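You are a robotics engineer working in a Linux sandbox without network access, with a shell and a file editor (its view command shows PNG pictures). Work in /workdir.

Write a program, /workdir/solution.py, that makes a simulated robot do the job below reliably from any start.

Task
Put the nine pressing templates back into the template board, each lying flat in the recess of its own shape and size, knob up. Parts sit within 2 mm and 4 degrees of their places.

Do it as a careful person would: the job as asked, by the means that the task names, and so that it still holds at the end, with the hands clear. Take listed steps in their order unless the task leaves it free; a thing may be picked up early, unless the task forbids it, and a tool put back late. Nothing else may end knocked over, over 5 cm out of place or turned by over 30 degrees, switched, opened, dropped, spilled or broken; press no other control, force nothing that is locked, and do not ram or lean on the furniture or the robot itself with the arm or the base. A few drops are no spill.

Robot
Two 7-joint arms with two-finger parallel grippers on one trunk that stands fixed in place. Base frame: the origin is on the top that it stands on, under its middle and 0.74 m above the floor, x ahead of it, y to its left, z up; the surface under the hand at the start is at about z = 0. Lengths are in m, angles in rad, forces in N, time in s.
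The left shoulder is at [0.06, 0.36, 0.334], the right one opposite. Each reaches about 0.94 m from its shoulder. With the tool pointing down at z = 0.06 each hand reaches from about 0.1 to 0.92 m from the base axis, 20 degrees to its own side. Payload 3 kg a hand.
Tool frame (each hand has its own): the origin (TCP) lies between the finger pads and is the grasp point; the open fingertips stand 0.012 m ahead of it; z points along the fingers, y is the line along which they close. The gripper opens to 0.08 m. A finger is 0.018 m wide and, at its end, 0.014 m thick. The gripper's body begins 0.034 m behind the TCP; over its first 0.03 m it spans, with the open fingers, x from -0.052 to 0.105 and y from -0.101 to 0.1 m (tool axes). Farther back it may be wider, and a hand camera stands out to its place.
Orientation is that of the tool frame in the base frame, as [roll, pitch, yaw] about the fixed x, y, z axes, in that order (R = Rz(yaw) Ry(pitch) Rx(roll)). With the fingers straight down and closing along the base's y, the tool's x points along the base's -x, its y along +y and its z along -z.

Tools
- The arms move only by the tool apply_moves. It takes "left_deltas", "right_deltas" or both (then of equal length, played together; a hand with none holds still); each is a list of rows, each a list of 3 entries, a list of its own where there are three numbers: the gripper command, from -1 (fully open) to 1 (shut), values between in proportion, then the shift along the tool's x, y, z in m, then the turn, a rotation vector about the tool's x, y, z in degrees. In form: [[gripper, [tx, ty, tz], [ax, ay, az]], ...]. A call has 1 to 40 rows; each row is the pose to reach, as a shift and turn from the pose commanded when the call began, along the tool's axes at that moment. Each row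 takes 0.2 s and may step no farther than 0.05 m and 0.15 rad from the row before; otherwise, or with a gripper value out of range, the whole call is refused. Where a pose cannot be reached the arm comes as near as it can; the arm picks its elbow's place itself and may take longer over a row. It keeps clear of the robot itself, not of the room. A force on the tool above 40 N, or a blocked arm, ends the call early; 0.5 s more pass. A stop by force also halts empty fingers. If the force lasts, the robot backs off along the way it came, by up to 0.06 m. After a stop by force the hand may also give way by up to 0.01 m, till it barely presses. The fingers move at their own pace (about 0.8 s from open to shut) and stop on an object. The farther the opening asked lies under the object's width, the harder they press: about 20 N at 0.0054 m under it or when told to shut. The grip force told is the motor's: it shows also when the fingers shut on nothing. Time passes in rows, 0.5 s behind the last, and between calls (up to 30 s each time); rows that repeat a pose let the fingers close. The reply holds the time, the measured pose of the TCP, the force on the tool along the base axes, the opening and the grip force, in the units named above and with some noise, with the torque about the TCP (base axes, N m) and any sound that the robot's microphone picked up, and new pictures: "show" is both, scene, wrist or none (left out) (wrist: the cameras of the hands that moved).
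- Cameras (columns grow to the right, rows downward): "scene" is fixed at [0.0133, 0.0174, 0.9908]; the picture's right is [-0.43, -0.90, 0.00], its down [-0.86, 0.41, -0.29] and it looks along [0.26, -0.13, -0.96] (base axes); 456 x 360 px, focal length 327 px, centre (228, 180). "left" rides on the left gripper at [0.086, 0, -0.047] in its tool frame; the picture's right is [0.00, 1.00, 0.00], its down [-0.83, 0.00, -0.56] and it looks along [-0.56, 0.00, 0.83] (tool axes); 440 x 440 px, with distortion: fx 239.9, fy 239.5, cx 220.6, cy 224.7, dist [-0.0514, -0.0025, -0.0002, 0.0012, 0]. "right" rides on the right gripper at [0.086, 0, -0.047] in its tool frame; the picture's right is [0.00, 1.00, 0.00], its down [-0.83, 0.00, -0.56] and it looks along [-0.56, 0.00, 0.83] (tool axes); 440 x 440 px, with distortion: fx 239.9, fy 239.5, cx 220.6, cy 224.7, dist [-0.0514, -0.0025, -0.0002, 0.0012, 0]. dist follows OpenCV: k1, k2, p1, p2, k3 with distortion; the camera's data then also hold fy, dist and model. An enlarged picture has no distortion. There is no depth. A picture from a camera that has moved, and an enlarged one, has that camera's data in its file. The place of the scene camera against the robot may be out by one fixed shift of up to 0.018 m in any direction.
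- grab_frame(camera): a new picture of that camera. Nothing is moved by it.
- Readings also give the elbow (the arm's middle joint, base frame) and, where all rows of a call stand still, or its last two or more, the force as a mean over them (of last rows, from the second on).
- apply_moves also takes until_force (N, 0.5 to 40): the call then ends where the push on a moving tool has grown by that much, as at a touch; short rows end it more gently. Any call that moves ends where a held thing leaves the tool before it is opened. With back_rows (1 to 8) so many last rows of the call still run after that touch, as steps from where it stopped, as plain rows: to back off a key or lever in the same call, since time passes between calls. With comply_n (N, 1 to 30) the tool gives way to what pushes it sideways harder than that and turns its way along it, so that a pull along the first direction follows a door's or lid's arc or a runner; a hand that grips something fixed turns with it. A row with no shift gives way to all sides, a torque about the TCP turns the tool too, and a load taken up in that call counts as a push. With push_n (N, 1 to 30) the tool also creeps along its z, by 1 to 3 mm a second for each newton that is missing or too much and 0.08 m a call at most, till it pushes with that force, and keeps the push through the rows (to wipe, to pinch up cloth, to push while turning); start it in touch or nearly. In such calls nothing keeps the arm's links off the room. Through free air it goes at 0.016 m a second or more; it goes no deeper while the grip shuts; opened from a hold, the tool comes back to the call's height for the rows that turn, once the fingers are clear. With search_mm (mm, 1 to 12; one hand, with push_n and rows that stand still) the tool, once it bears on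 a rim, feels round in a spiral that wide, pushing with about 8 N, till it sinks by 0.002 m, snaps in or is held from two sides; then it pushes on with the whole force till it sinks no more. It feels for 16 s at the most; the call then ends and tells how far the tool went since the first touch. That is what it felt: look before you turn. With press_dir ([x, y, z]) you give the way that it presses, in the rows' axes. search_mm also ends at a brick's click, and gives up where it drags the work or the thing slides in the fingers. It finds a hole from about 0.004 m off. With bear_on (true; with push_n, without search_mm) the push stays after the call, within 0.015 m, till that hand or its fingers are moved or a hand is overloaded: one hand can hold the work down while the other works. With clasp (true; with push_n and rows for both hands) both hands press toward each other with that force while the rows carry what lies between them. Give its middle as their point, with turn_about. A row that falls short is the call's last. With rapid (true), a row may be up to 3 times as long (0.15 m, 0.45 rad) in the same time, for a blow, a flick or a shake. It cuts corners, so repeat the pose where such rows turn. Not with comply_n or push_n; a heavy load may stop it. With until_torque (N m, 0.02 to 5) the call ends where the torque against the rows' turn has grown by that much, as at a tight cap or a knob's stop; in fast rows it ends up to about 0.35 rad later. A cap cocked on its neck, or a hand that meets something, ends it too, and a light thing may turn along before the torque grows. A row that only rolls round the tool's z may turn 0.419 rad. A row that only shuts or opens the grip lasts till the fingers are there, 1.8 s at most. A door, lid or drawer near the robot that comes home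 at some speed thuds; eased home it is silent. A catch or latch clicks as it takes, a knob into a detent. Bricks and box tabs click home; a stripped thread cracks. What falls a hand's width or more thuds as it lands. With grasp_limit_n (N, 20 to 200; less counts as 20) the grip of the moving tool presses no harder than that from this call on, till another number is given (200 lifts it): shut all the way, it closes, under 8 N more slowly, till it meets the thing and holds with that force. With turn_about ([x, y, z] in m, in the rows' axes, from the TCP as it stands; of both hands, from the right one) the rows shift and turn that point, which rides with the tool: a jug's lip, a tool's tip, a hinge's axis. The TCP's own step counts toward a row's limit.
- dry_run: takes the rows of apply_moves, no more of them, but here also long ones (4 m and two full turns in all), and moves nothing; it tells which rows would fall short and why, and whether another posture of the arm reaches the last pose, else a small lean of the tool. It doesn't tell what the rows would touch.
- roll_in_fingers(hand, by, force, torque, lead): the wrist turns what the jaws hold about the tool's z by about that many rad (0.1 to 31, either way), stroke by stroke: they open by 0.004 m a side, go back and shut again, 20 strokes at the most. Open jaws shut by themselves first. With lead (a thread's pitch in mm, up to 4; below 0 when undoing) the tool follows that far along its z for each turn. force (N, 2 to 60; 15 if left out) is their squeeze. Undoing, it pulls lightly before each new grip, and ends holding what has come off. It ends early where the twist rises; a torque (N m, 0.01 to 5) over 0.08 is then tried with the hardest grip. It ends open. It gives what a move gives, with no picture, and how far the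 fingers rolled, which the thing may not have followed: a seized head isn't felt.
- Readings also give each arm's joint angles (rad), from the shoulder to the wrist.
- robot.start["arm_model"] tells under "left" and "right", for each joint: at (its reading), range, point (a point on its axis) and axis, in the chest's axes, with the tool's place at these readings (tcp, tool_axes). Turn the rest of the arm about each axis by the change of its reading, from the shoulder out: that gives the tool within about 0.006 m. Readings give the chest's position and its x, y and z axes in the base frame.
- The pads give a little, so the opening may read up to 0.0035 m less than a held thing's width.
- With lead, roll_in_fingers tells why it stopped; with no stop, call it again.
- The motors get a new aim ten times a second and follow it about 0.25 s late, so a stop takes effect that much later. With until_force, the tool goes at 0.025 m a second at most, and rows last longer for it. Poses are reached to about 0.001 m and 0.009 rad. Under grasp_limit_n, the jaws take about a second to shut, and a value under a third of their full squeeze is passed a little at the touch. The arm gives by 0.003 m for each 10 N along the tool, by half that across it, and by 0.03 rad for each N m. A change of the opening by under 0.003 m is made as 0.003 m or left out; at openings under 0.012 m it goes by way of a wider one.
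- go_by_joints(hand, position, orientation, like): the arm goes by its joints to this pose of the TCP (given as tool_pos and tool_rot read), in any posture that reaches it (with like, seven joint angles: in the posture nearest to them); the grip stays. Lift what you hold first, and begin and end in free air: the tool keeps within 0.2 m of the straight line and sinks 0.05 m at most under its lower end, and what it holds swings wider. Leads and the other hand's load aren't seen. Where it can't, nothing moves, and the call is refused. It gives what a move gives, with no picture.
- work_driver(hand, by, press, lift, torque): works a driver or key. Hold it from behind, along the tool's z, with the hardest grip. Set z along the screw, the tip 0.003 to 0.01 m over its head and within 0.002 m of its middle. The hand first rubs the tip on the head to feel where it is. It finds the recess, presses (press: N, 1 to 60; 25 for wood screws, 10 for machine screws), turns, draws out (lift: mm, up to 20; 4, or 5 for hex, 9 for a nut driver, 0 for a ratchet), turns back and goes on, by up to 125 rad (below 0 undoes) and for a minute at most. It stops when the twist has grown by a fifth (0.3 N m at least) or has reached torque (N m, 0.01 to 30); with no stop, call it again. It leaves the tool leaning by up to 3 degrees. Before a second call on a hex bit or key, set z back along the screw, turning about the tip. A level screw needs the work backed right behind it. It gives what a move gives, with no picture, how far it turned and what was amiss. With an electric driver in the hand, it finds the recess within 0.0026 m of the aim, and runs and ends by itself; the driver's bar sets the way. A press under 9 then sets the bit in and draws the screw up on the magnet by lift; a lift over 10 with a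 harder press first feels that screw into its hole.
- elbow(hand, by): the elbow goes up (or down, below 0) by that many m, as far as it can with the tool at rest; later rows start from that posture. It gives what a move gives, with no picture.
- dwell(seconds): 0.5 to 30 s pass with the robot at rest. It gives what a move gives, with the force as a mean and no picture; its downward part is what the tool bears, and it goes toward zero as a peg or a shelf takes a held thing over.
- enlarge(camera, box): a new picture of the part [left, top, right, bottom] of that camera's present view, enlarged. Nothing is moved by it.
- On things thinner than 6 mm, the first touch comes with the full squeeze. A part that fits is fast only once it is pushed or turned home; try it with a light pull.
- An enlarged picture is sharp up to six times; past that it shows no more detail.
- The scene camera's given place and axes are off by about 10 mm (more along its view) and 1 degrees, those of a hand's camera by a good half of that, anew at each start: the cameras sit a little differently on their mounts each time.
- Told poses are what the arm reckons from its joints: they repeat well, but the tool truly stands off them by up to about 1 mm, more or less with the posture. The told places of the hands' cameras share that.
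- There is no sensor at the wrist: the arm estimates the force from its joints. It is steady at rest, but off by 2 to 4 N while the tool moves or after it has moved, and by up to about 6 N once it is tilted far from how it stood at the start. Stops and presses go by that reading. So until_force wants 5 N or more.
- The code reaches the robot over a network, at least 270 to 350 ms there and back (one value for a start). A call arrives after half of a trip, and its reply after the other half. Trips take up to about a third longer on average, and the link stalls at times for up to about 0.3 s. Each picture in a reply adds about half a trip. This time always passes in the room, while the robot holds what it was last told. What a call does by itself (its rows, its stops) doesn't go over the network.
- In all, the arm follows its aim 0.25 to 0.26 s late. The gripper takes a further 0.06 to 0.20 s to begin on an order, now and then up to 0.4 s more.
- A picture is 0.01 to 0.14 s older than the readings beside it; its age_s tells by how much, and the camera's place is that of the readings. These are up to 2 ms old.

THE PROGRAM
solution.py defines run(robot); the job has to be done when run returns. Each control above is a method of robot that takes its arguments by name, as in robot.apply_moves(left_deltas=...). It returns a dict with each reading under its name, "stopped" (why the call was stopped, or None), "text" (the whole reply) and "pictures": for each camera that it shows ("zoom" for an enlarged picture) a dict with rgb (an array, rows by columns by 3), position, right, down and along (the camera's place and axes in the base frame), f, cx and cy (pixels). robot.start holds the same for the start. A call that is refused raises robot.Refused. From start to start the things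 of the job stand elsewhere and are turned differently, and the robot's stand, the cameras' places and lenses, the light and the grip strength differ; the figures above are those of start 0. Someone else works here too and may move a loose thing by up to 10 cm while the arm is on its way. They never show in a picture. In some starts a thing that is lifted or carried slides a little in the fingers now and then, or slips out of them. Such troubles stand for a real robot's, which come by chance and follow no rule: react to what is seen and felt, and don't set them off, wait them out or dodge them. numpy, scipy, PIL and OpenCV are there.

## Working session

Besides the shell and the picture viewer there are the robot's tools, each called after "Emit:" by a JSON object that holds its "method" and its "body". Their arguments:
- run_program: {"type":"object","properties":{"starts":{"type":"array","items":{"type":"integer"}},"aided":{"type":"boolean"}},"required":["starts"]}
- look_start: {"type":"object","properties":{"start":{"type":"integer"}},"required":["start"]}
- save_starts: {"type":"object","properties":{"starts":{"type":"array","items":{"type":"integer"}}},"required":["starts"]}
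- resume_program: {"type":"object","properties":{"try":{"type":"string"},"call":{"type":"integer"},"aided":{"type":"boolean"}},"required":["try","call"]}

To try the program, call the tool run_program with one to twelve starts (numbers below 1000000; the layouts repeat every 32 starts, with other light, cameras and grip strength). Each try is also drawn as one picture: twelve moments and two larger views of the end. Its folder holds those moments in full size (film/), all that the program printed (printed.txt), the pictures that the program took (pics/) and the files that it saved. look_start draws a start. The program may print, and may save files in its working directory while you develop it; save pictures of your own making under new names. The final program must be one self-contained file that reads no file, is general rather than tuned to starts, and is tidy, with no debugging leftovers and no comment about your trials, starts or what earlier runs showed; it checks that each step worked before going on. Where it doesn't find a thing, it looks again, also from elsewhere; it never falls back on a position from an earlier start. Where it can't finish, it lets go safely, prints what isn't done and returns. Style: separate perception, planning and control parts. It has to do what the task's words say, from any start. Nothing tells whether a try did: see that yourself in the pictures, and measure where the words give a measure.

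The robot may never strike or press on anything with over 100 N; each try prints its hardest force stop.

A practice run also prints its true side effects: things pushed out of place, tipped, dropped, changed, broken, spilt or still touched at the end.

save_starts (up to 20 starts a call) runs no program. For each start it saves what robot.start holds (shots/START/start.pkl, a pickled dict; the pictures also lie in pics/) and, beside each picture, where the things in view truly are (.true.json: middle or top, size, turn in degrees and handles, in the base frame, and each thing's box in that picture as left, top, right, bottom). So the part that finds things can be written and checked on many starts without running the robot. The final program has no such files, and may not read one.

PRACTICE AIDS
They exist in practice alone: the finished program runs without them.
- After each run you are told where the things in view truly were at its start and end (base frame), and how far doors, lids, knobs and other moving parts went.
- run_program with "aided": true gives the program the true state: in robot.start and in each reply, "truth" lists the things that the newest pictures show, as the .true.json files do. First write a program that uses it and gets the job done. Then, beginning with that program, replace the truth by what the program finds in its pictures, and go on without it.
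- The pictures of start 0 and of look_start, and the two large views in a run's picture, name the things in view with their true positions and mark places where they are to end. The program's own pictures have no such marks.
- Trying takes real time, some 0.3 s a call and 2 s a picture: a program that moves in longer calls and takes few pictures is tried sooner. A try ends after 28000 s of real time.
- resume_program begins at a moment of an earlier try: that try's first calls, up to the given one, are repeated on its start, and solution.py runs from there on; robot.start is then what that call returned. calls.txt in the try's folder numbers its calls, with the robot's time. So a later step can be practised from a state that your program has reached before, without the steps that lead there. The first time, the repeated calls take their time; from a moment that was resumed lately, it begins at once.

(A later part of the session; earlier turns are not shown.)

```bash
cd /workdir; wc -l parts/*; cat parts/10_head.py; cat parts/40_planning.py
```

```text
  195 parts/10_head.py
  499 parts/20_perception.py
  171 parts/30_survey.py
  489 parts/40_planning.py
  151 parts/50_control.py
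  542 parts/60_job.py
 2047 total
"""Put the nine pressing templates into their recesses in the template board.

Parts of this file:
  shapes      what the templates, the board and the hand look like
  perception  pictures -> poses of board and templates, camera mounts, heights
  planning    kinematics, clearances, grasps and routes
  control     the robot's calls
  the job     survey, pick, insert, check

Poses are 4 x 4 matrices in the base frame; lengths are in metres.
"""
import itertools
import math
from dataclasses import dataclass
from functools import partial

import cv2
import numpy as np
from scipy import ndimage
from scipy.optimize import least_squares
from scipy.sparse.csgraph import dijkstra
from scipy.spatial.distance import cdist
from scipy.spatial.transform import Rotation

HANDS = ("right", "left")


# ---------------------------------------------------------------------------
# Shapes
# ---------------------------------------------------------------------------

def make_pose(rotation=None, position=(0.0, 0.0, 0.0)):
    pose = np.eye(4)
    if rotation is not None:
        pose[:3, :3] = rotation
    pose[:3, 3] = position
    return pose


def rot_z(angle):
    angle = np.asarray(angle, float)
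    c, s, o = np.cos(angle), np.sin(angle), np.zeros_like(angle)
    return np.stack([c, -s, o, s, c, o, o, o, o + 1], -1).reshape(angle.shape + (3, 3))


def rot_y(angle):
    angle = np.asarray(angle, float)
    c, s, o = np.cos(angle), np.sin(angle), np.zeros_like(angle)
    return np.stack([c, o, s, o, o + 1, o, -s, o, c], -1).reshape(angle.shape + (3, 3))


def flat_pose(x, y, z, yaw):
    return make_pose(rot_z(yaw), (x, y, z))


def from_step(step):
    """Pose of a six-vector: shift, then rotation vector."""
    return make_pose(Rotation.from_rotvec(step[3:]).as_matrix(), step[:3])


def to_step(pose):
    return np.r_[pose[:3, 3], Rotation.from_matrix(pose[:3, :3]).as_rotvec()]


def inverse(pose):
    return make_pose(pose[:3, :3].T, -pose[:3, :3].T @ pose[:3, 3])


def moved(pose, points):
    return np.asarray(points, float) @ pose[:3, :3].T + pose[:3, 3]


def raised(pose, height):
    return make_pose(None, (0.0, 0.0, height)) @ pose


def yaw_of(pose):
    return math.atan2(pose[1, 0], pose[0, 0])


def levelled(pose, z):
    return flat_pose(*pose[:2, 3], z, yaw_of(pose))


def tilt_of(pose):
    return math.acos(np.clip(pose[2, 2], -1.0, 1.0))


def is_near(pose, other, distance, angle):
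    step = to_step(inverse(pose) @ other)
    return np.linalg.norm(step[:3]) < distance and np.linalg.norm(step[3:]) < angle


def wrapped(angle):
    return (angle + np.pi) % (2 * np.pi) - np.pi


def at_height(points, z):
    points = np.asarray(points, float)
    return np.c_[points, np.broadcast_to(z, len(points))]


def circle(radius, count=16):
    angles = np.arange(count) * 2 * np.pi / count
    return radius * np.c_[np.cos(angles), np.sin(angles)]


def box_corners(xs, ys, zs):
    return np.array([(x, y, z) for x in xs for y in ys for z in zs], float)


def border_samples(polygon, spacing):
    """Points along an anticlockwise polygon, clear of its corners, and their outward normals."""
    points, normals = [], []
    for start, end in zip(polygon, np.roll(polygon, -1, 0)):
        length = np.linalg.norm(end - start)
        along = (end - start) / length
        steps = np.linspace(0.002, length - 0.002, max(2, int(length / spacing)))
        points.append(start + steps[:, None] * along)
        normals.append(np.tile((along[1], -along[0]), (len(steps), 1)))
    return np.concatenate(points), np.concatenate(normals)


PLATE_THICKNESS = 0.004
KNOB_TOP = 0.024
KNOB_RADIUS = 0.008
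BOARD_HEIGHT = 0.019
BOARD_OUTLINE = np.array([(-0.136, -0.115), (0.136, -0.115), (0.136, 0.115), (-0.136, 0.115)])
RECESS_DEPTH = 0.0045
# A recess wall from rim to felt: (distance outside the plate's outline, depth).
RECESS_WALL = np.array([(0.0015, 0.0), (0.00062, 0.0009), (0.00062, 0.0045)])
WOOD_TINT = np.array([0.115, 0.30])


@dataclass(eq=False)
class Template:
    """A plate with a knob. Its frame lies under the knob, on the plate's underside."""
    name: str
    outline: np.ndarray   # anticlockwise, seen from above
    seat: np.ndarray      # its pose in the board's frame, whose origin is the middle of the top
    tint: np.ndarray      # colour against a grey ground; zero for the black one

    @property
    def is_black(self):
        return not self.tint.any()

    def plate_corners(self):
        return np.r_[at_height(self.outline, 0.0), at_height(self.outline, PLATE_THICKNESS)]


def define_template(name, column, row, tint, outline_mm):
    seat = flat_pose(0.088 * column, 0.074 * row, -RECESS_DEPTH, 0.0)
    return Template(name, np.array(outline_mm) / 1000, seat, np.array(tint, float))


TEMPLATES = [
    define_template("small pocket", -1, 1, (0.10, 0.70),
                    [(-20, 22), (-20, -12.2), (0, -22), (20, -12.2), (20, 22)]),
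    define_template("medium pocket", 0, 1, (-0.17, -0.45),
                    [(-23.5, 25.5), (-23.5, -14.1), (0, -25.5), (23.5, -14.1), (23.5, 25.5)]),
    define_template("large pocket", 1, 1, (0.27, 0.02),
                    [(-27, 29), (-27, -16), (0, -29), (27, -16), (27, 29)]),
    define_template("red collar", -1, 0, (0.52, 0.32),
                    [(-33, 19), (-33, 3), (-12, -13), (35, -21), (22, 19)]),
    define_template("round pocket", 0, 0, (-0.42, -0.27),
                    [(-26, 26), (-26, -11), (-22, -21), (-12, -26), (12, -26), (22, -21),
                     (26, -11), (26, 26)]),
    define_template("green collar", 1, 0, (-0.29, 0.18),
                    [(-22, 19), (-35, -21), (12, -13), (33, 3), (33, 19)]),
    define_template("cuff", -1, -1, (0.0, 0.0),
                    [(-36, 16), (-36, -8), (-28, -16), (28, -16), (36, -8), (36, 16)]),
    define_template("placket", 0, -1, (0.33, 0.50),
                    [(-36, 12), (-36, -12), (26, -12), (37, 0), (26, 12)]),
    define_template("flap", 1, -1, (0.15, -0.29),
                    [(-32, 16), (-32, -5), (0, -18), (32, -5), (32, 16)]),
]
KNOB_POINTS = np.r_[at_height(circle(KNOB_RADIUS), PLATE_THICKNESS),
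                    at_height(circle(KNOB_RADIUS), KNOB_TOP)]

FINGERTIP = 0.012
# The hand camera in the tool frame; its axes are the picture's right, its down and its view.
HAND_CAMERA = make_pose(np.array([[0, 1, 0], [-0.828, 0, -0.5607], [-0.5607, 0, 0.828]]).T,
                        (0.0858, 0.0, -0.0476))


def gripper_solids(opening):
    """Convex point sets in the tool frame that hold what the hand camera sees of the hand."""
    solids = [box_corners((-0.03, 0.021), (-0.1, 0.1), (-0.038, -0.036))]
    for side in (-1, 1):
        inner = opening / 2
        pad = box_corners((-0.009, 0.009), side * (inner + np.array([0.0, 0.014])),
                          (-0.009, FINGERTIP - 0.001))
        root = box_corners((-0.011, 0.011), side * (inner + np.array([0.006, 0.034])), (-0.036,))
        solids += [pad, np.r_[pad[pad[:, 2] < 0], root]]
    return solids


# ---------------------------------------------------------------------------
# Planning: the arms' kinematics and bulk
# ---------------------------------------------------------------------------

SHOULDERS = {"right": np.array([0.06, -0.36, 0.334]), "left": np.array([0.06, 0.36, 0.334])}
JOINT_SIGNS = {"right": np.ones(7), "left": np.array([-1.0, 1, -1, 1, -1, 1, -1])}
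JOINT_LOW = np.array([-2.862, -1.727, -2.862, 0.5, -2.862, -0.575, -3.647])
JOINT_HIGH = np.array([2.862, 1.727, 2.862, 3.036, 2.862, 3.124, 2.076])
JOINT_MARGIN = 0.04
UPPER_ARM = np.array([0.0825, 0.0, 0.316])
FOREARM = np.array([-0.0825, 0.0, 0.384])
WRIST_TO_TCP = np.array([-0.088, 0.0, 0.207])

# Spheres (x, y, z, radius) about the shoulder, the elbow, the wrist and the TCP.
UPPER_ARM_SPHERES = np.array([(0, 0, 0.11, 0.062), (0, 0, 0.19, 0.062), (0.04, 0, 0.27, 0.062)])
ELBOW_SPHERES = np.array([(0, 0.05, 0, 0.06), (0, -0.05, 0, 0.06), (-0.07, 0, 0.08, 0.062),
                          (-0.0825, 0, 0.16, 0.06)])
WRIST_SPHERES = np.array([(0, side * y, z, r) for side in (-1, 1) for y, z, r in
                          ((0.045, -0.15, 0.05), (0.06, -0.08, 0.045), (0.05, 0, 0.055))])
HAND_SPHERES = np.array(
    [(0, 0, -0.25, 0.045), (0, 0, -0.19, 0.047), (0, 0, -0.13, 0.047), (0, 0, -0.066, 0.032),
     (0.055, 0, -0.082, 0.018), (0.086, 0, -0.058, 0.022)]
    + [(x, side * y, z, r) for side in (-1, 1) for x, y, z, r in
       ((0.045, 0.045, -0.13, 0.028), (0, 0.035, -0.066, 0.032), (0, 0.07, -0.066, 0.032),
        (0, 0.085, -0.052, 0.019), (-0.04, 0.01, -0.051, 0.013), (-0.04, 0.01, -0.068, 0.013),
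        (0, 0.034, -0.02, 0.016), (0, 0.026, 0.002, 0.010))])
NO_SPHERES = np.zeros((0, 4))
WRIST_START = len(UPPER_ARM_SPHERES) + len(ELBOW_SPHERES)
HAND_START = WRIST_START + len(WRIST_SPHERES)

# The robot keeps its arms this far from each other and from their feet.
BODY_MARGIN = 0.03
# Upright cylinders (x, y, radius, top, margin): the foot of the camera's post and those of the arms.
COLUMNS = np.array([(0, 0, 0.048, 0.1, 0)]
                   + [(x, y, r, top, BODY_MARGIN) for y in (-0.36, 0.36) for x, r, top in
                      ((0.06, 0.062, 0.38), (0.057, 0.077, 0.13), (0.0, 0.1, 0.07))])
# The post's bracket (middle, half size), and the pole that leans back from it.
BRACKET = np.array([(-0.02, 0.0, 0.102), (0.091, 0.023, 0.005)])
POLE_LEAN, POLE_RADIUS = 0.29, 0.018


def arm_frames(hand, joints):
    """The rotations after each joint, and the places of shoulder, elbow, wrist and TCP."""
    angles = np.asarray(joints) * JOINT_SIGNS[hand]
    turns = [rot_z(angles[..., 0])]
    for k in range(1, 7):
        turns.append(turns[-1] @ (rot_y if k % 2 else rot_z)(angles[..., k]))
    elbow = SHOULDERS[hand] + turns[2] @ UPPER_ARM
    wrist = elbow + turns[3] @ FOREARM
    tcp = wrist + turns[5] @ WRIST_TO_TCP
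    return turns, (np.broadcast_to(SHOULDERS[hand], tcp.shape), elbow, wrist, tcp)


def tool_pose(hand, joints):
    turns, places = arm_frames(hand, joints)
    return make_pose(turns[6], places[3])


def arm_spheres(hand, joints, load=NO_SPHERES):
    """Centres and radii of the spheres of an arm and of what its hand carries."""
    turns, places = arm_frames(hand, joints)
    links = (UPPER_ARM_SPHERES, ELBOW_SPHERES, WRIST_SPHERES, np.r_[HAND_SPHERES, load])
    centres = [place[..., None, :] + spheres[:, :3] @ np.swapaxes(turns[k], -1, -2)
               for k, place, spheres in zip((2, 3, 4, 6), places, links)]
    return np.concatenate(centres, -2), np.concatenate(links)[:, 3]


def shoulder_spheres(hand, joints):
    """Centres of the two ends of the shoulder's housing, whose radius is that of the upper arm."""
    turns, places = arm_frames(hand, joints)
    return places[0][..., None, :] + np.array([[-0.065], [0.065]]) * turns[0][..., None, :, 1]


def within_limits(joints):
    return ((joints > JOINT_LOW + JOINT_MARGIN) & (joints < JOINT_HIGH - JOINT_MARGIN)).all(-1)


def postures(hand, pose):
    """Joint angles that put the tool at a pose, for a sweep of the last joint."""
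    q7 = np.arange(JOINT_LOW[6], JOINT_HIGH[6], 0.025) * JOINT_SIGNS[hand][6]
    flange = pose[:3, :3] @ rot_z(-q7)
    reach = pose[:3, 3] - flange @ WRIST_TO_TCP - SHOULDERS[hand]
    upper, fore = np.linalg.norm(UPPER_ARM), np.linalg.norm(FOREARM)
    with np.errstate(invalid="ignore", divide="ignore"):
        q4 = (np.arccos(((reach ** 2).sum(1) - upper ** 2 - fore ** 2) / (2 * upper * fore))
              + np.arctan2(UPPER_ARM[0], UPPER_ARM[2]) - np.arctan2(FOREARM[0], FOREARM[2]))
        in_forearm = rot_y(-q4) @ UPPER_ARM + FOREARM
        in_flange = np.einsum("nji,nj->ni", flange, reach)
        twist = np.arcsin(-in_flange[:, 1] / in_forearm[:, 0])
    found = []
    for q5 in (twist, np.pi - twist):
        q6 = (np.arctan2(in_forearm[:, 0] * np.cos(q5), in_forearm[:, 2])
              - np.arctan2(in_flange[:, 0], in_flange[:, 2]))
        arm = flange @ rot_y(-q6) @ rot_z(-q5) @ rot_y(-q4)
        for sign in (1, -1):
            found.append(np.c_[np.arctan2(sign * arm[:, 1, 2], sign * arm[:, 0, 2]),
                               sign * np.arccos(np.clip(arm[:, 2, 2], -1, 1)),
                               np.arctan2(sign * arm[:, 2, 1], -sign * arm[:, 2, 0]),
                               q4, q5, q6, q7])
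    middle = (JOINT_LOW + JOINT_HIGH) / 2
    joints = wrapped(np.concatenate(found) * JOINT_SIGNS[hand] - middle) + middle
    return joints[within_limits(joints)]


def dexterity(hand, joints):
    """The least singular value of the arm's Jacobian: zero where the tool loses a way to move."""
    turns, (shoulder, elbow, wrist, tcp) = arm_frames(hand, joints)
    axes = np.stack([turn[..., 1 if k % 2 else 2] for k, turn in enumerate(turns)], -2)
    levers = tcp[..., None, :] - np.stack([shoulder] * 3 + [elbow, wrist, wrist, tcp], -2)
    jacobian = np.concatenate([np.cross(axes, levers), 0.3 * axes], -1)
    return np.linalg.svd(jacobian, compute_uv=False)[..., -1]


def cramping(joints):
    """From 0 to 1, how far the forearm is twisted while the elbow is folded up."""
    return ramp(np.abs(joints[..., 4]), 0.5, 0.9) * ramp(joints[..., 3], 2.72, 2.86)


def awkwardness(joints):
    """A cost for postures that are twisted, cramped or close to a joint's limit."""
    margins = np.minimum(joints - JOINT_LOW, JOINT_HIGH - joints)
    return (((1 - ramp(margins, 0.0, 0.3)) ** 2).sum(-1) * 1.2 + 4.0 * cramping(joints)
            + joints ** 2 @ (0.1, 0.02, 0.25, 0.0, 0.25, 0.0, 0.0))


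def stand_gaps(points):
    """Distances from points to the nearest fixed part of the robot."""
    x, y, z = np.moveaxis(points, -1, 0)
    across = np.hypot(x[..., None] - COLUMNS[:, 0], y[..., None] - COLUMNS[:, 1]) - COLUMNS[:, 2]
    above = z[..., None] - COLUMNS[:, 3]
    columns = np.where(above > 0, np.hypot(np.maximum(across, 0), above), across) - COLUMNS[:, 4]
    bracket = np.linalg.norm(np.maximum(np.abs(points - BRACKET[0]) - BRACKET[1], 0), axis=-1)
    pole = np.hypot(x + POLE_LEAN * np.maximum(z - BRACKET[0, 2], 0), y) - POLE_RADIUS
    return np.minimum.reduce([columns.min(-1), bracket, pole])


def load_spheres(template, grip):
    """Spheres in the tool frame that hold a template with the pose `grip` in that frame."""
    rim = np.r_[template.outline, (template.outline + np.roll(template.outline, 1, 0)) / 2]
    return at_height(moved(grip, at_height(rim * 0.9, 0.004)), 0.008)


# ---------------------------------------------------------------------------
# Planning: clearances and routes
# ---------------------------------------------------------------------------

# Gaps to: things measured by stereo; the table, the board and the knobs; the robot itself.
LEAST_GAPS = np.array([0.005, 0.002, 0.003])
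TRAVEL_GAPS = np.array([0.03, 0.045, 0.025])
EASY_GAPS = np.array([0.05, 0.008, 0.035])
< truncated lines 356-373 >
...EN_HEIGHT))

    def set_heights(self, heights):
        levels = np.arange(0.0, 0.55, ROOM_GRID.cell)
        solid = heights[..., None] > levels
        self.heights = heights
        self.field = (ndimage.distance_transform_edt(~solid) - 0.5) * ROOM_GRID.cell

    def clear_round(self, point):
        """Strike off the low things that were measured where a template turns out to lie."""
        near = np.linalg.norm(ROOM_GRID.points() - point[:2], axis=-1) < 0.035
        mistaken = near & (self.heights > 0) & (self.heights < point[2] + 0.05)
        if mistaken.any():
            self.set_heights(self.heights * ~mistaken)

    def distance_to_things(self, points):
        index = np.concatenate([ROOM_GRID.index(points), points[..., 2:] / ROOM_GRID.cell], -1)
        return ndimage.map_coordinates(self.field, np.moveaxis(index, -1, 0), order=1,
                                       mode="nearest")

    def distance_to_work(self, points):
        distances = points[..., 2]
        if self.board is not None:
            beyond = moved(inverse(self.board), points)
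            beyond[..., :2] = np.abs(beyond[..., :2]) - BOARD_OUTLINE.max(0)
            distances = np.minimum(distances, np.linalg.norm(np.maximum(beyond, 0), axis=-1))
        if len(self.knobs):
            to_knobs = cdist(points.reshape(-1, 3), self.knobs).min(1) - 1.3 * KNOB_RADIUS
            distances = np.minimum(distances, to_knobs.reshape(distances.shape))
        return distances

    def distance_to_other_arm(self, hand, points):
        other = other_hand(hand)
        centres, radii = arm_spheres(other, self.resting[other])
        centres = np.r_[centres, shoulder_spheres(other, self.resting[other])]
        radii = np.r_[radii, radii[0], radii[0]]
        return (cdist(points.reshape(-1, 3), centres) - radii).min(1).reshape(points.shape[:-1])

    def hand_gaps(self, pose):
        """The three gaps of a hand alone."""
        centres = moved(pose, HAND_SPHERES[:, :3])
        distances = (self.distance_to_things(centres), self.distance_to_work(centres),
                     stand_gaps(centres))
        return (distances - HAND_SPHERES[:, 3]).min(1)

    def gaps(self, hand, joints, load=NO_SPHERES):
        """The three gaps for each of many postures."""
        centres, radii = arm_spheres(hand, joints, load)
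        robot = self.distance_to_other_arm(hand, centres) - BODY_MARGIN - 0.003
        own = np.concatenate([shoulder_spheres(hand, joints), centres[:, :2]], 1)
        outer = centres[:, WRIST_START:]
        to_own = np.linalg.norm(outer[:, :, None] - own[:, None], axis=-1).min(2) - radii[0]
        to_own[:, :HAND_START - WRIST_START] += 0.04   # the joints' limits keep the forearm off
        robot[:, WRIST_START:] = np.minimum.reduce([robot[:, WRIST_START:], to_own,
                                                    stand_gaps(outer)])
        robot[:, 2:WRIST_START] = np.minimum(robot[:, 2:WRIST_START],
                                             stand_gaps(centres[:, 2:WRIST_START]))
        distances = (self.distance_to_things(centres), self.distance_to_work(centres), robot)
        return (distances - radii).min(2).T

    def costs(self, hand, joints, load=NO_SPHERES):
        """How bad it is to stand in each of many postures; infinite where there is no room."""
        gaps = self.gaps(hand, joints, load)
        costs = awkwardness(joints) + (1 - ramp(gaps, 0.0, EASY_GAPS)) ** 2 @ (4.0, 1.0, 3.0)
        costs += 2.0 * (1 - ramp(dexterity(hand, joints), 0.0, FAIR_DEXTERITY))
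        for balked_hand, balked in self.balked:
            if balked_hand == hand:
                costs += 4.0 * np.exp(-((joints - balked) ** 2).sum(1) / 0.25)
        return np.where((gaps > LEAST_GAPS).all(1), costs, np.inf)


@dataclass
class Stance:
    """A posture from which a hand does something, and what it costs."""
    cost: float
    joints: np.ndarray = None


def cheapest(joints, costs):
    if not len(costs) or np.isinf(costs.min()):
        return Stance(np.inf)
    return Stance(costs.min(), joints[costs.argmin()])


def likely_postures(room, hand, pose):
    """A thinned set of the less awkward postures for a pose."""
    if (room.hand_gaps(pose) < LEAST_GAPS).any():
        return np.zeros((0, 7))
    joints = postures(hand, pose)
    joints = joints[np.argsort(awkwardness(joints))]
    ranks = np.unique((np.linspace(0, 1, 40) ** 2 * (len(joints) - 1)).astype(int))
    return joints[ranks] if len(joints) else joints


def stance_at(room, hand, pose):
    """The best posture for a pose, with some regard to the way there."""
    joints = likely_postures(room, hand, pose)
    if not len(joints):
        return Stance(np.inf)
    way = np.abs(joints - room.joints[hand]).max(1)
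    return cheapest(joints, room.costs(hand, joints) + 0.2 * way)


def drawn_back(pose, height):
    """A tool's pose after it has backed off along its fingers until it is so much higher."""
    return pose @ make_pose(None, (0.0, 0.0, height / min(pose[2, 2], -0.5)))


def stance_above(room, hand, pose):
    """The best posture HOVER above a pose from which the tool can go straight to it."""
    low = likely_postures(room, hand, pose)
    high = postures(hand, drawn_back(pose, HOVER)) if len(low) else low
    if not len(high):
        return Stance(np.inf)
    apart = cdist(low, high, "chebyshev")
    high = high[(apart + 0.3 * awkwardness(high)).argmin(1)]
    change = np.abs(high - low).max(1)
    costs = room.costs(hand, np.r_[low, high]).reshape(2, -1)
    return cheapest(high, np.where(change < 0.9, (0.6, 0.4) @ costs + change ** 2, np.inf))


def plan_route(room, hand, goal, load, refused):
    """Postures that lead to a goal with a clear, straight way in joint space between each two.
    `refused` holds the (from, to) that the robot wouldn't do; the more of them there are, the
    farther the route keeps from singular postures."""
    ends = np.array([room.joints[hand], goal])
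    end_places = arm_frames(hand, ends)[1][3]
    wanted = np.r_[TRAVEL_GAPS, FAIR_DEXTERITY * min(len(refused) / 3, 1)]

    def margins(joints):
        return np.c_[room.gaps(hand, joints, load), dexterity(hand, joints)]

    at_ends = margins(ends)
    at_ends -= 0.15 * np.abs(at_ends) + 0.001

    def clear(joints):
        turns, places = arm_frames(hand, joints)
        away = cdist(places[3], end_places) + 0.05 * cdist(joints, ends, "chebyshev")
        needed = (at_ends + 0.12 * np.maximum(away[:, :, None] - 0.05, 0)).min(1)
        return ((margins(joints) >= np.minimum(needed, wanted)).all(1) & (turns[6][:, 2, 2] < -0.3)
                & (cramping(joints) <= max(cramping(ends).max(), 0.3)))

    def is_open(start, end):
        halts = [start] + stops(start, end)
        if any(np.abs(np.subtract(move, other)).max() < 0.25
               for move in zip(halts, halts[1:]) for other in refused):
            return False
        return clear(np.linspace(start, end, 3 + int(np.abs(end - start).max() / 0.03))).all()

    nodes = ends
    random = np.random.default_rng([len(room.balked), len(refused)])
    for spread in (0.0, 0.1, 0.3, 0.6, 1.0):
        if spread:
            extra = route_samples(hand, ends, spread, random)
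            nodes = np.r_[nodes, extra[clear(extra)]]
        path = lazy_shortest_path(cdist(nodes, nodes) + 0.5, lambda a, b: is_open(nodes[a], nodes[b]))
        if path:
            return [stop for a, b in zip(path, path[1:]) for stop in stops(nodes[a], nodes[b])]
    return None


def route_samples(hand, ends, spread, random):
    """Postures near the straight way between two: raised, untwisted, and scattered."""
    samples = []
    for joints in ends:
        reach = tool_pose(hand, joints)[:2, 3] - SHOULDERS[hand][:2]
        facing = JOINT_SIGNS[hand][0] * math.atan2(reach[1], reach[0])
        for twist in (0.0, joints[4]):
            bend = 0.75 * math.cos(twist) ** 3 if math.cos(twist) > 0 else 0.45 * math.cos(twist)
            samples.append(np.array([facing, 0.2 - spread, 0.0, 2.3, twist, bend, joints[6]]))
            samples.append(np.array([facing, 0.35, 0.0, 2.5 - spread, twist, 0.45, joints[6]]))
    for joints in np.linspace(*ends, 7):
        for height in np.array([0.4, 1.0]) * spread ** 0.5 * 0.35:
            higher = postures(hand, raised(tool_pose(hand, joints), height))
            samples += list(higher[np.argsort(np.linalg.norm(higher - joints, axis=1))[:1]])
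    seeds = np.r_[ends, np.reshape(samples, (-1, 7))]
    scattered = seeds[random.integers(len(seeds), size=40)] + random.normal(0, spread, (40, 7))
    samples = np.r_[seeds[2:], scattered]
    return samples[within_limits(samples)]


def lazy_shortest_path(lengths, is_open, checks=250):
    """The shortest path from node 0 to node 1, testing only the edges that it would use."""
    tested = set()
    while len(tested) < checks:
        distances, before = dijkstra(lengths, indices=0, return_predecessors=True)
        if np.isinf(distances[1]):
            break
        path = [1]
        while path[0] != 0:
            path.insert(0, before[path[0]])
        for a, b in zip(path, path[1:]):
            if (a, b) not in tested:
                tested.add((a, b))
                if not is_open(a, b):
                    lengths[a, b] = lengths[b, a] = np.inf
                    break
        else:
            return path
    return None


def stops(start, end):
    """A straight way in joint space, cut into pieces over which the tool swings little."""
    pieces = math.ceil((np.abs(end - start) / (1.1, 0.9, 1.1, 1.1, 1.6, 1.4, 2.8)).max() + 1e-9)
    return list(np.linspace(start, end, pieces + 1)[1:])


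# ---------------------------------------------------------------------------
# Planning: viewpoints, grasps and transfers
# ---------------------------------------------------------------------------

HOVER = 0.065
GRASP_HEIGHT = 0.0215
FINGERS_DOWN = np.diag([-1.0, 1.0, -1.0])
GRASP_YAWS = np.arange(36) * 2 * np.pi / 36
# Ways to take a knob: (lean about the closing line, offset along the tool's x, cost).
GRASP_STYLES = ((0.0, 0.0, 0.0), (0.25, 0.0, 0.8), (-0.2, 0.0, 1.2))
# Ways that do for getting a template out of a corner, but not for putting it into its recess.
CORNER_STYLES = ((0.5, -0.002, 2.5), (-0.36, 0.004, 2.5), (-0.5, 0.005, 4.0))
HAND_COSTS = {"right": 0.0, "left": 1.0}
REGRASP_COST = 2.0


def camera_pose(position, target, roll):
    """A camera at a position that looks at a target, rolled about its line of sight."""
    along = np.subtract(target, position) / np.linalg.norm(np.subtract(target, position))
    down = rot_z(roll)[:, 0]
    right = np.cross(down, along) / np.linalg.norm(np.cross(down, along))
    return make_pose(np.c_[right, np.cross(along, right), along], position)


def viewing_stance(room, hand, target, offset, rolls=GRASP_YAWS[::2]):
    """The best posture in which a hand's camera looks at a target from about a given offset."""
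    outward = np.r_[target[:2] - SHOULDERS[hand][:2], 0.0]
    outward /= np.linalg.norm(outward)
    best = Stance(np.inf)
    for shift, rise in ((0, 0), (-0.07, 0), (0.07, 0), (0, 0.08), (-0.15, 0.04), (0.14, 0.08),
                        (-0.26, 0.08), (-0.4, 0.12)):
        detour = 12 * math.hypot(shift, rise)
        if detour < best.cost:
            position = target + offset + shift * outward + (0.0, 0.0, rise)
            for roll in rolls:
                pose = camera_pose(position, target, roll) @ inverse(HAND_CAMERA)
                stance = stance_at(room, hand, pose)
                if stance.cost + detour < best.cost:
                    best = Stance(stance.cost + detour, stance.joints)
    return best


def parking_stance(room, hand):
    """A posture high up and turned outward, out of the other arm's way."""
    turn = rot_z(math.copysign(0.55, SHOULDERS[hand][1]))
    return stance_at(room, hand, make_pose(turn @ FINGERS_DOWN,
                                           SHOULDERS[hand] + turn @ (0.38, 0.0, 0.11)))


def grasp_pose(yaw, style):
    """The tool's pose in a template's frame."""
    lean, offset, _ = style
    return (make_pose(rot_z(yaw) @ FINGERS_DOWN @ rot_y(lean), (0.0, 0.0, GRASP_HEIGHT))
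            @ make_pose(None, (offset, 0.0, 0.0)))


def grasp_costs(room, hand, pose, style):
    """For each grasp yaw, the cost of taking or leaving a template at a pose."""
    costs = [stance_above(room, hand, pose @ grasp_pose(yaw, style)).cost for yaw in GRASP_YAWS]
    return np.array(costs) + (style[2] + HAND_COSTS[hand]) / 2


@dataclass
class Transfer:
    """How to take a template, and where to leave it: at `spot` on the table, else in its seat."""
    cost: float
    hand: str = None
    grasp: np.ndarray = None
    spot: np.ndarray = None


def plan_transfer(room, pose, seat, spots):
    """The best way to bring a template to its seat, or to a spot from which that is easier."""
    best, picks = Transfer(np.inf), []
    for style, hand in itertools.product(GRASP_STYLES + CORNER_STYLES, HANDS):
        if style[2] + HAND_COSTS[hand] >= best.cost:
            continue
        pick = grasp_costs(room, hand, pose, style)
        if np.isfinite(pick).any():
            picks.append((hand, style, pick))
            total = pick + (grasp_costs(room, hand, seat, style) if style in GRASP_STYLES else np.inf)
            if total.min() < best.cost:
                best = Transfer(total.min(), hand, grasp_pose(GRASP_YAWS[total.argmin()], style))
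    picks.sort(key=lambda option: option[2].min())
    if picks and picks[0][2].min() + REGRASP_COST + 1.0 < best.cost:
        best = min(best, plan_regrasp(room, picks[:2], seat, spots), key=lambda way: way.cost)
    return best


def plan_regrasp(room, picks, seat, spots):
    """The best first step of a transfer in two, by way of one of the spots."""
    def by_turn(first, second):
        """Entry [turn, yaw]: one grasp yaw at two places, the second turned by whole steps."""
        return np.array([first + np.roll(second, -turn) for turn in range(len(first))])

    upright = GRASP_STYLES[0]
    places = {hand: grasp_costs(room, hand, seat, upright) for hand in HANDS}
    finisher = min(HANDS, key=lambda hand: places[hand].min())
    best = Transfer(np.inf)
    for spot in spots:
        again = grasp_costs(room, finisher, spot, upright)
        rest = by_turn(places[finisher], again).min(1)
        for hand, style, pick in picks:
            if rest.min() + pick.min() + REGRASP_COST < best.cost:
                same = hand == finisher and style == upright
                leave = again if same else grasp_costs(room, hand, spot, style)
                total = by_turn(pick, leave) + rest[:, None] + REGRASP_COST
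                turn, yaw = np.unravel_index(total.argmin(), total.shape)
                if total.min() < best.cost:
                    best = Transfer(total.min(), hand, grasp_pose(GRASP_YAWS[yaw], style),
                                    spot @ make_pose(rot_z(GRASP_YAWS[turn])))
    return best
```

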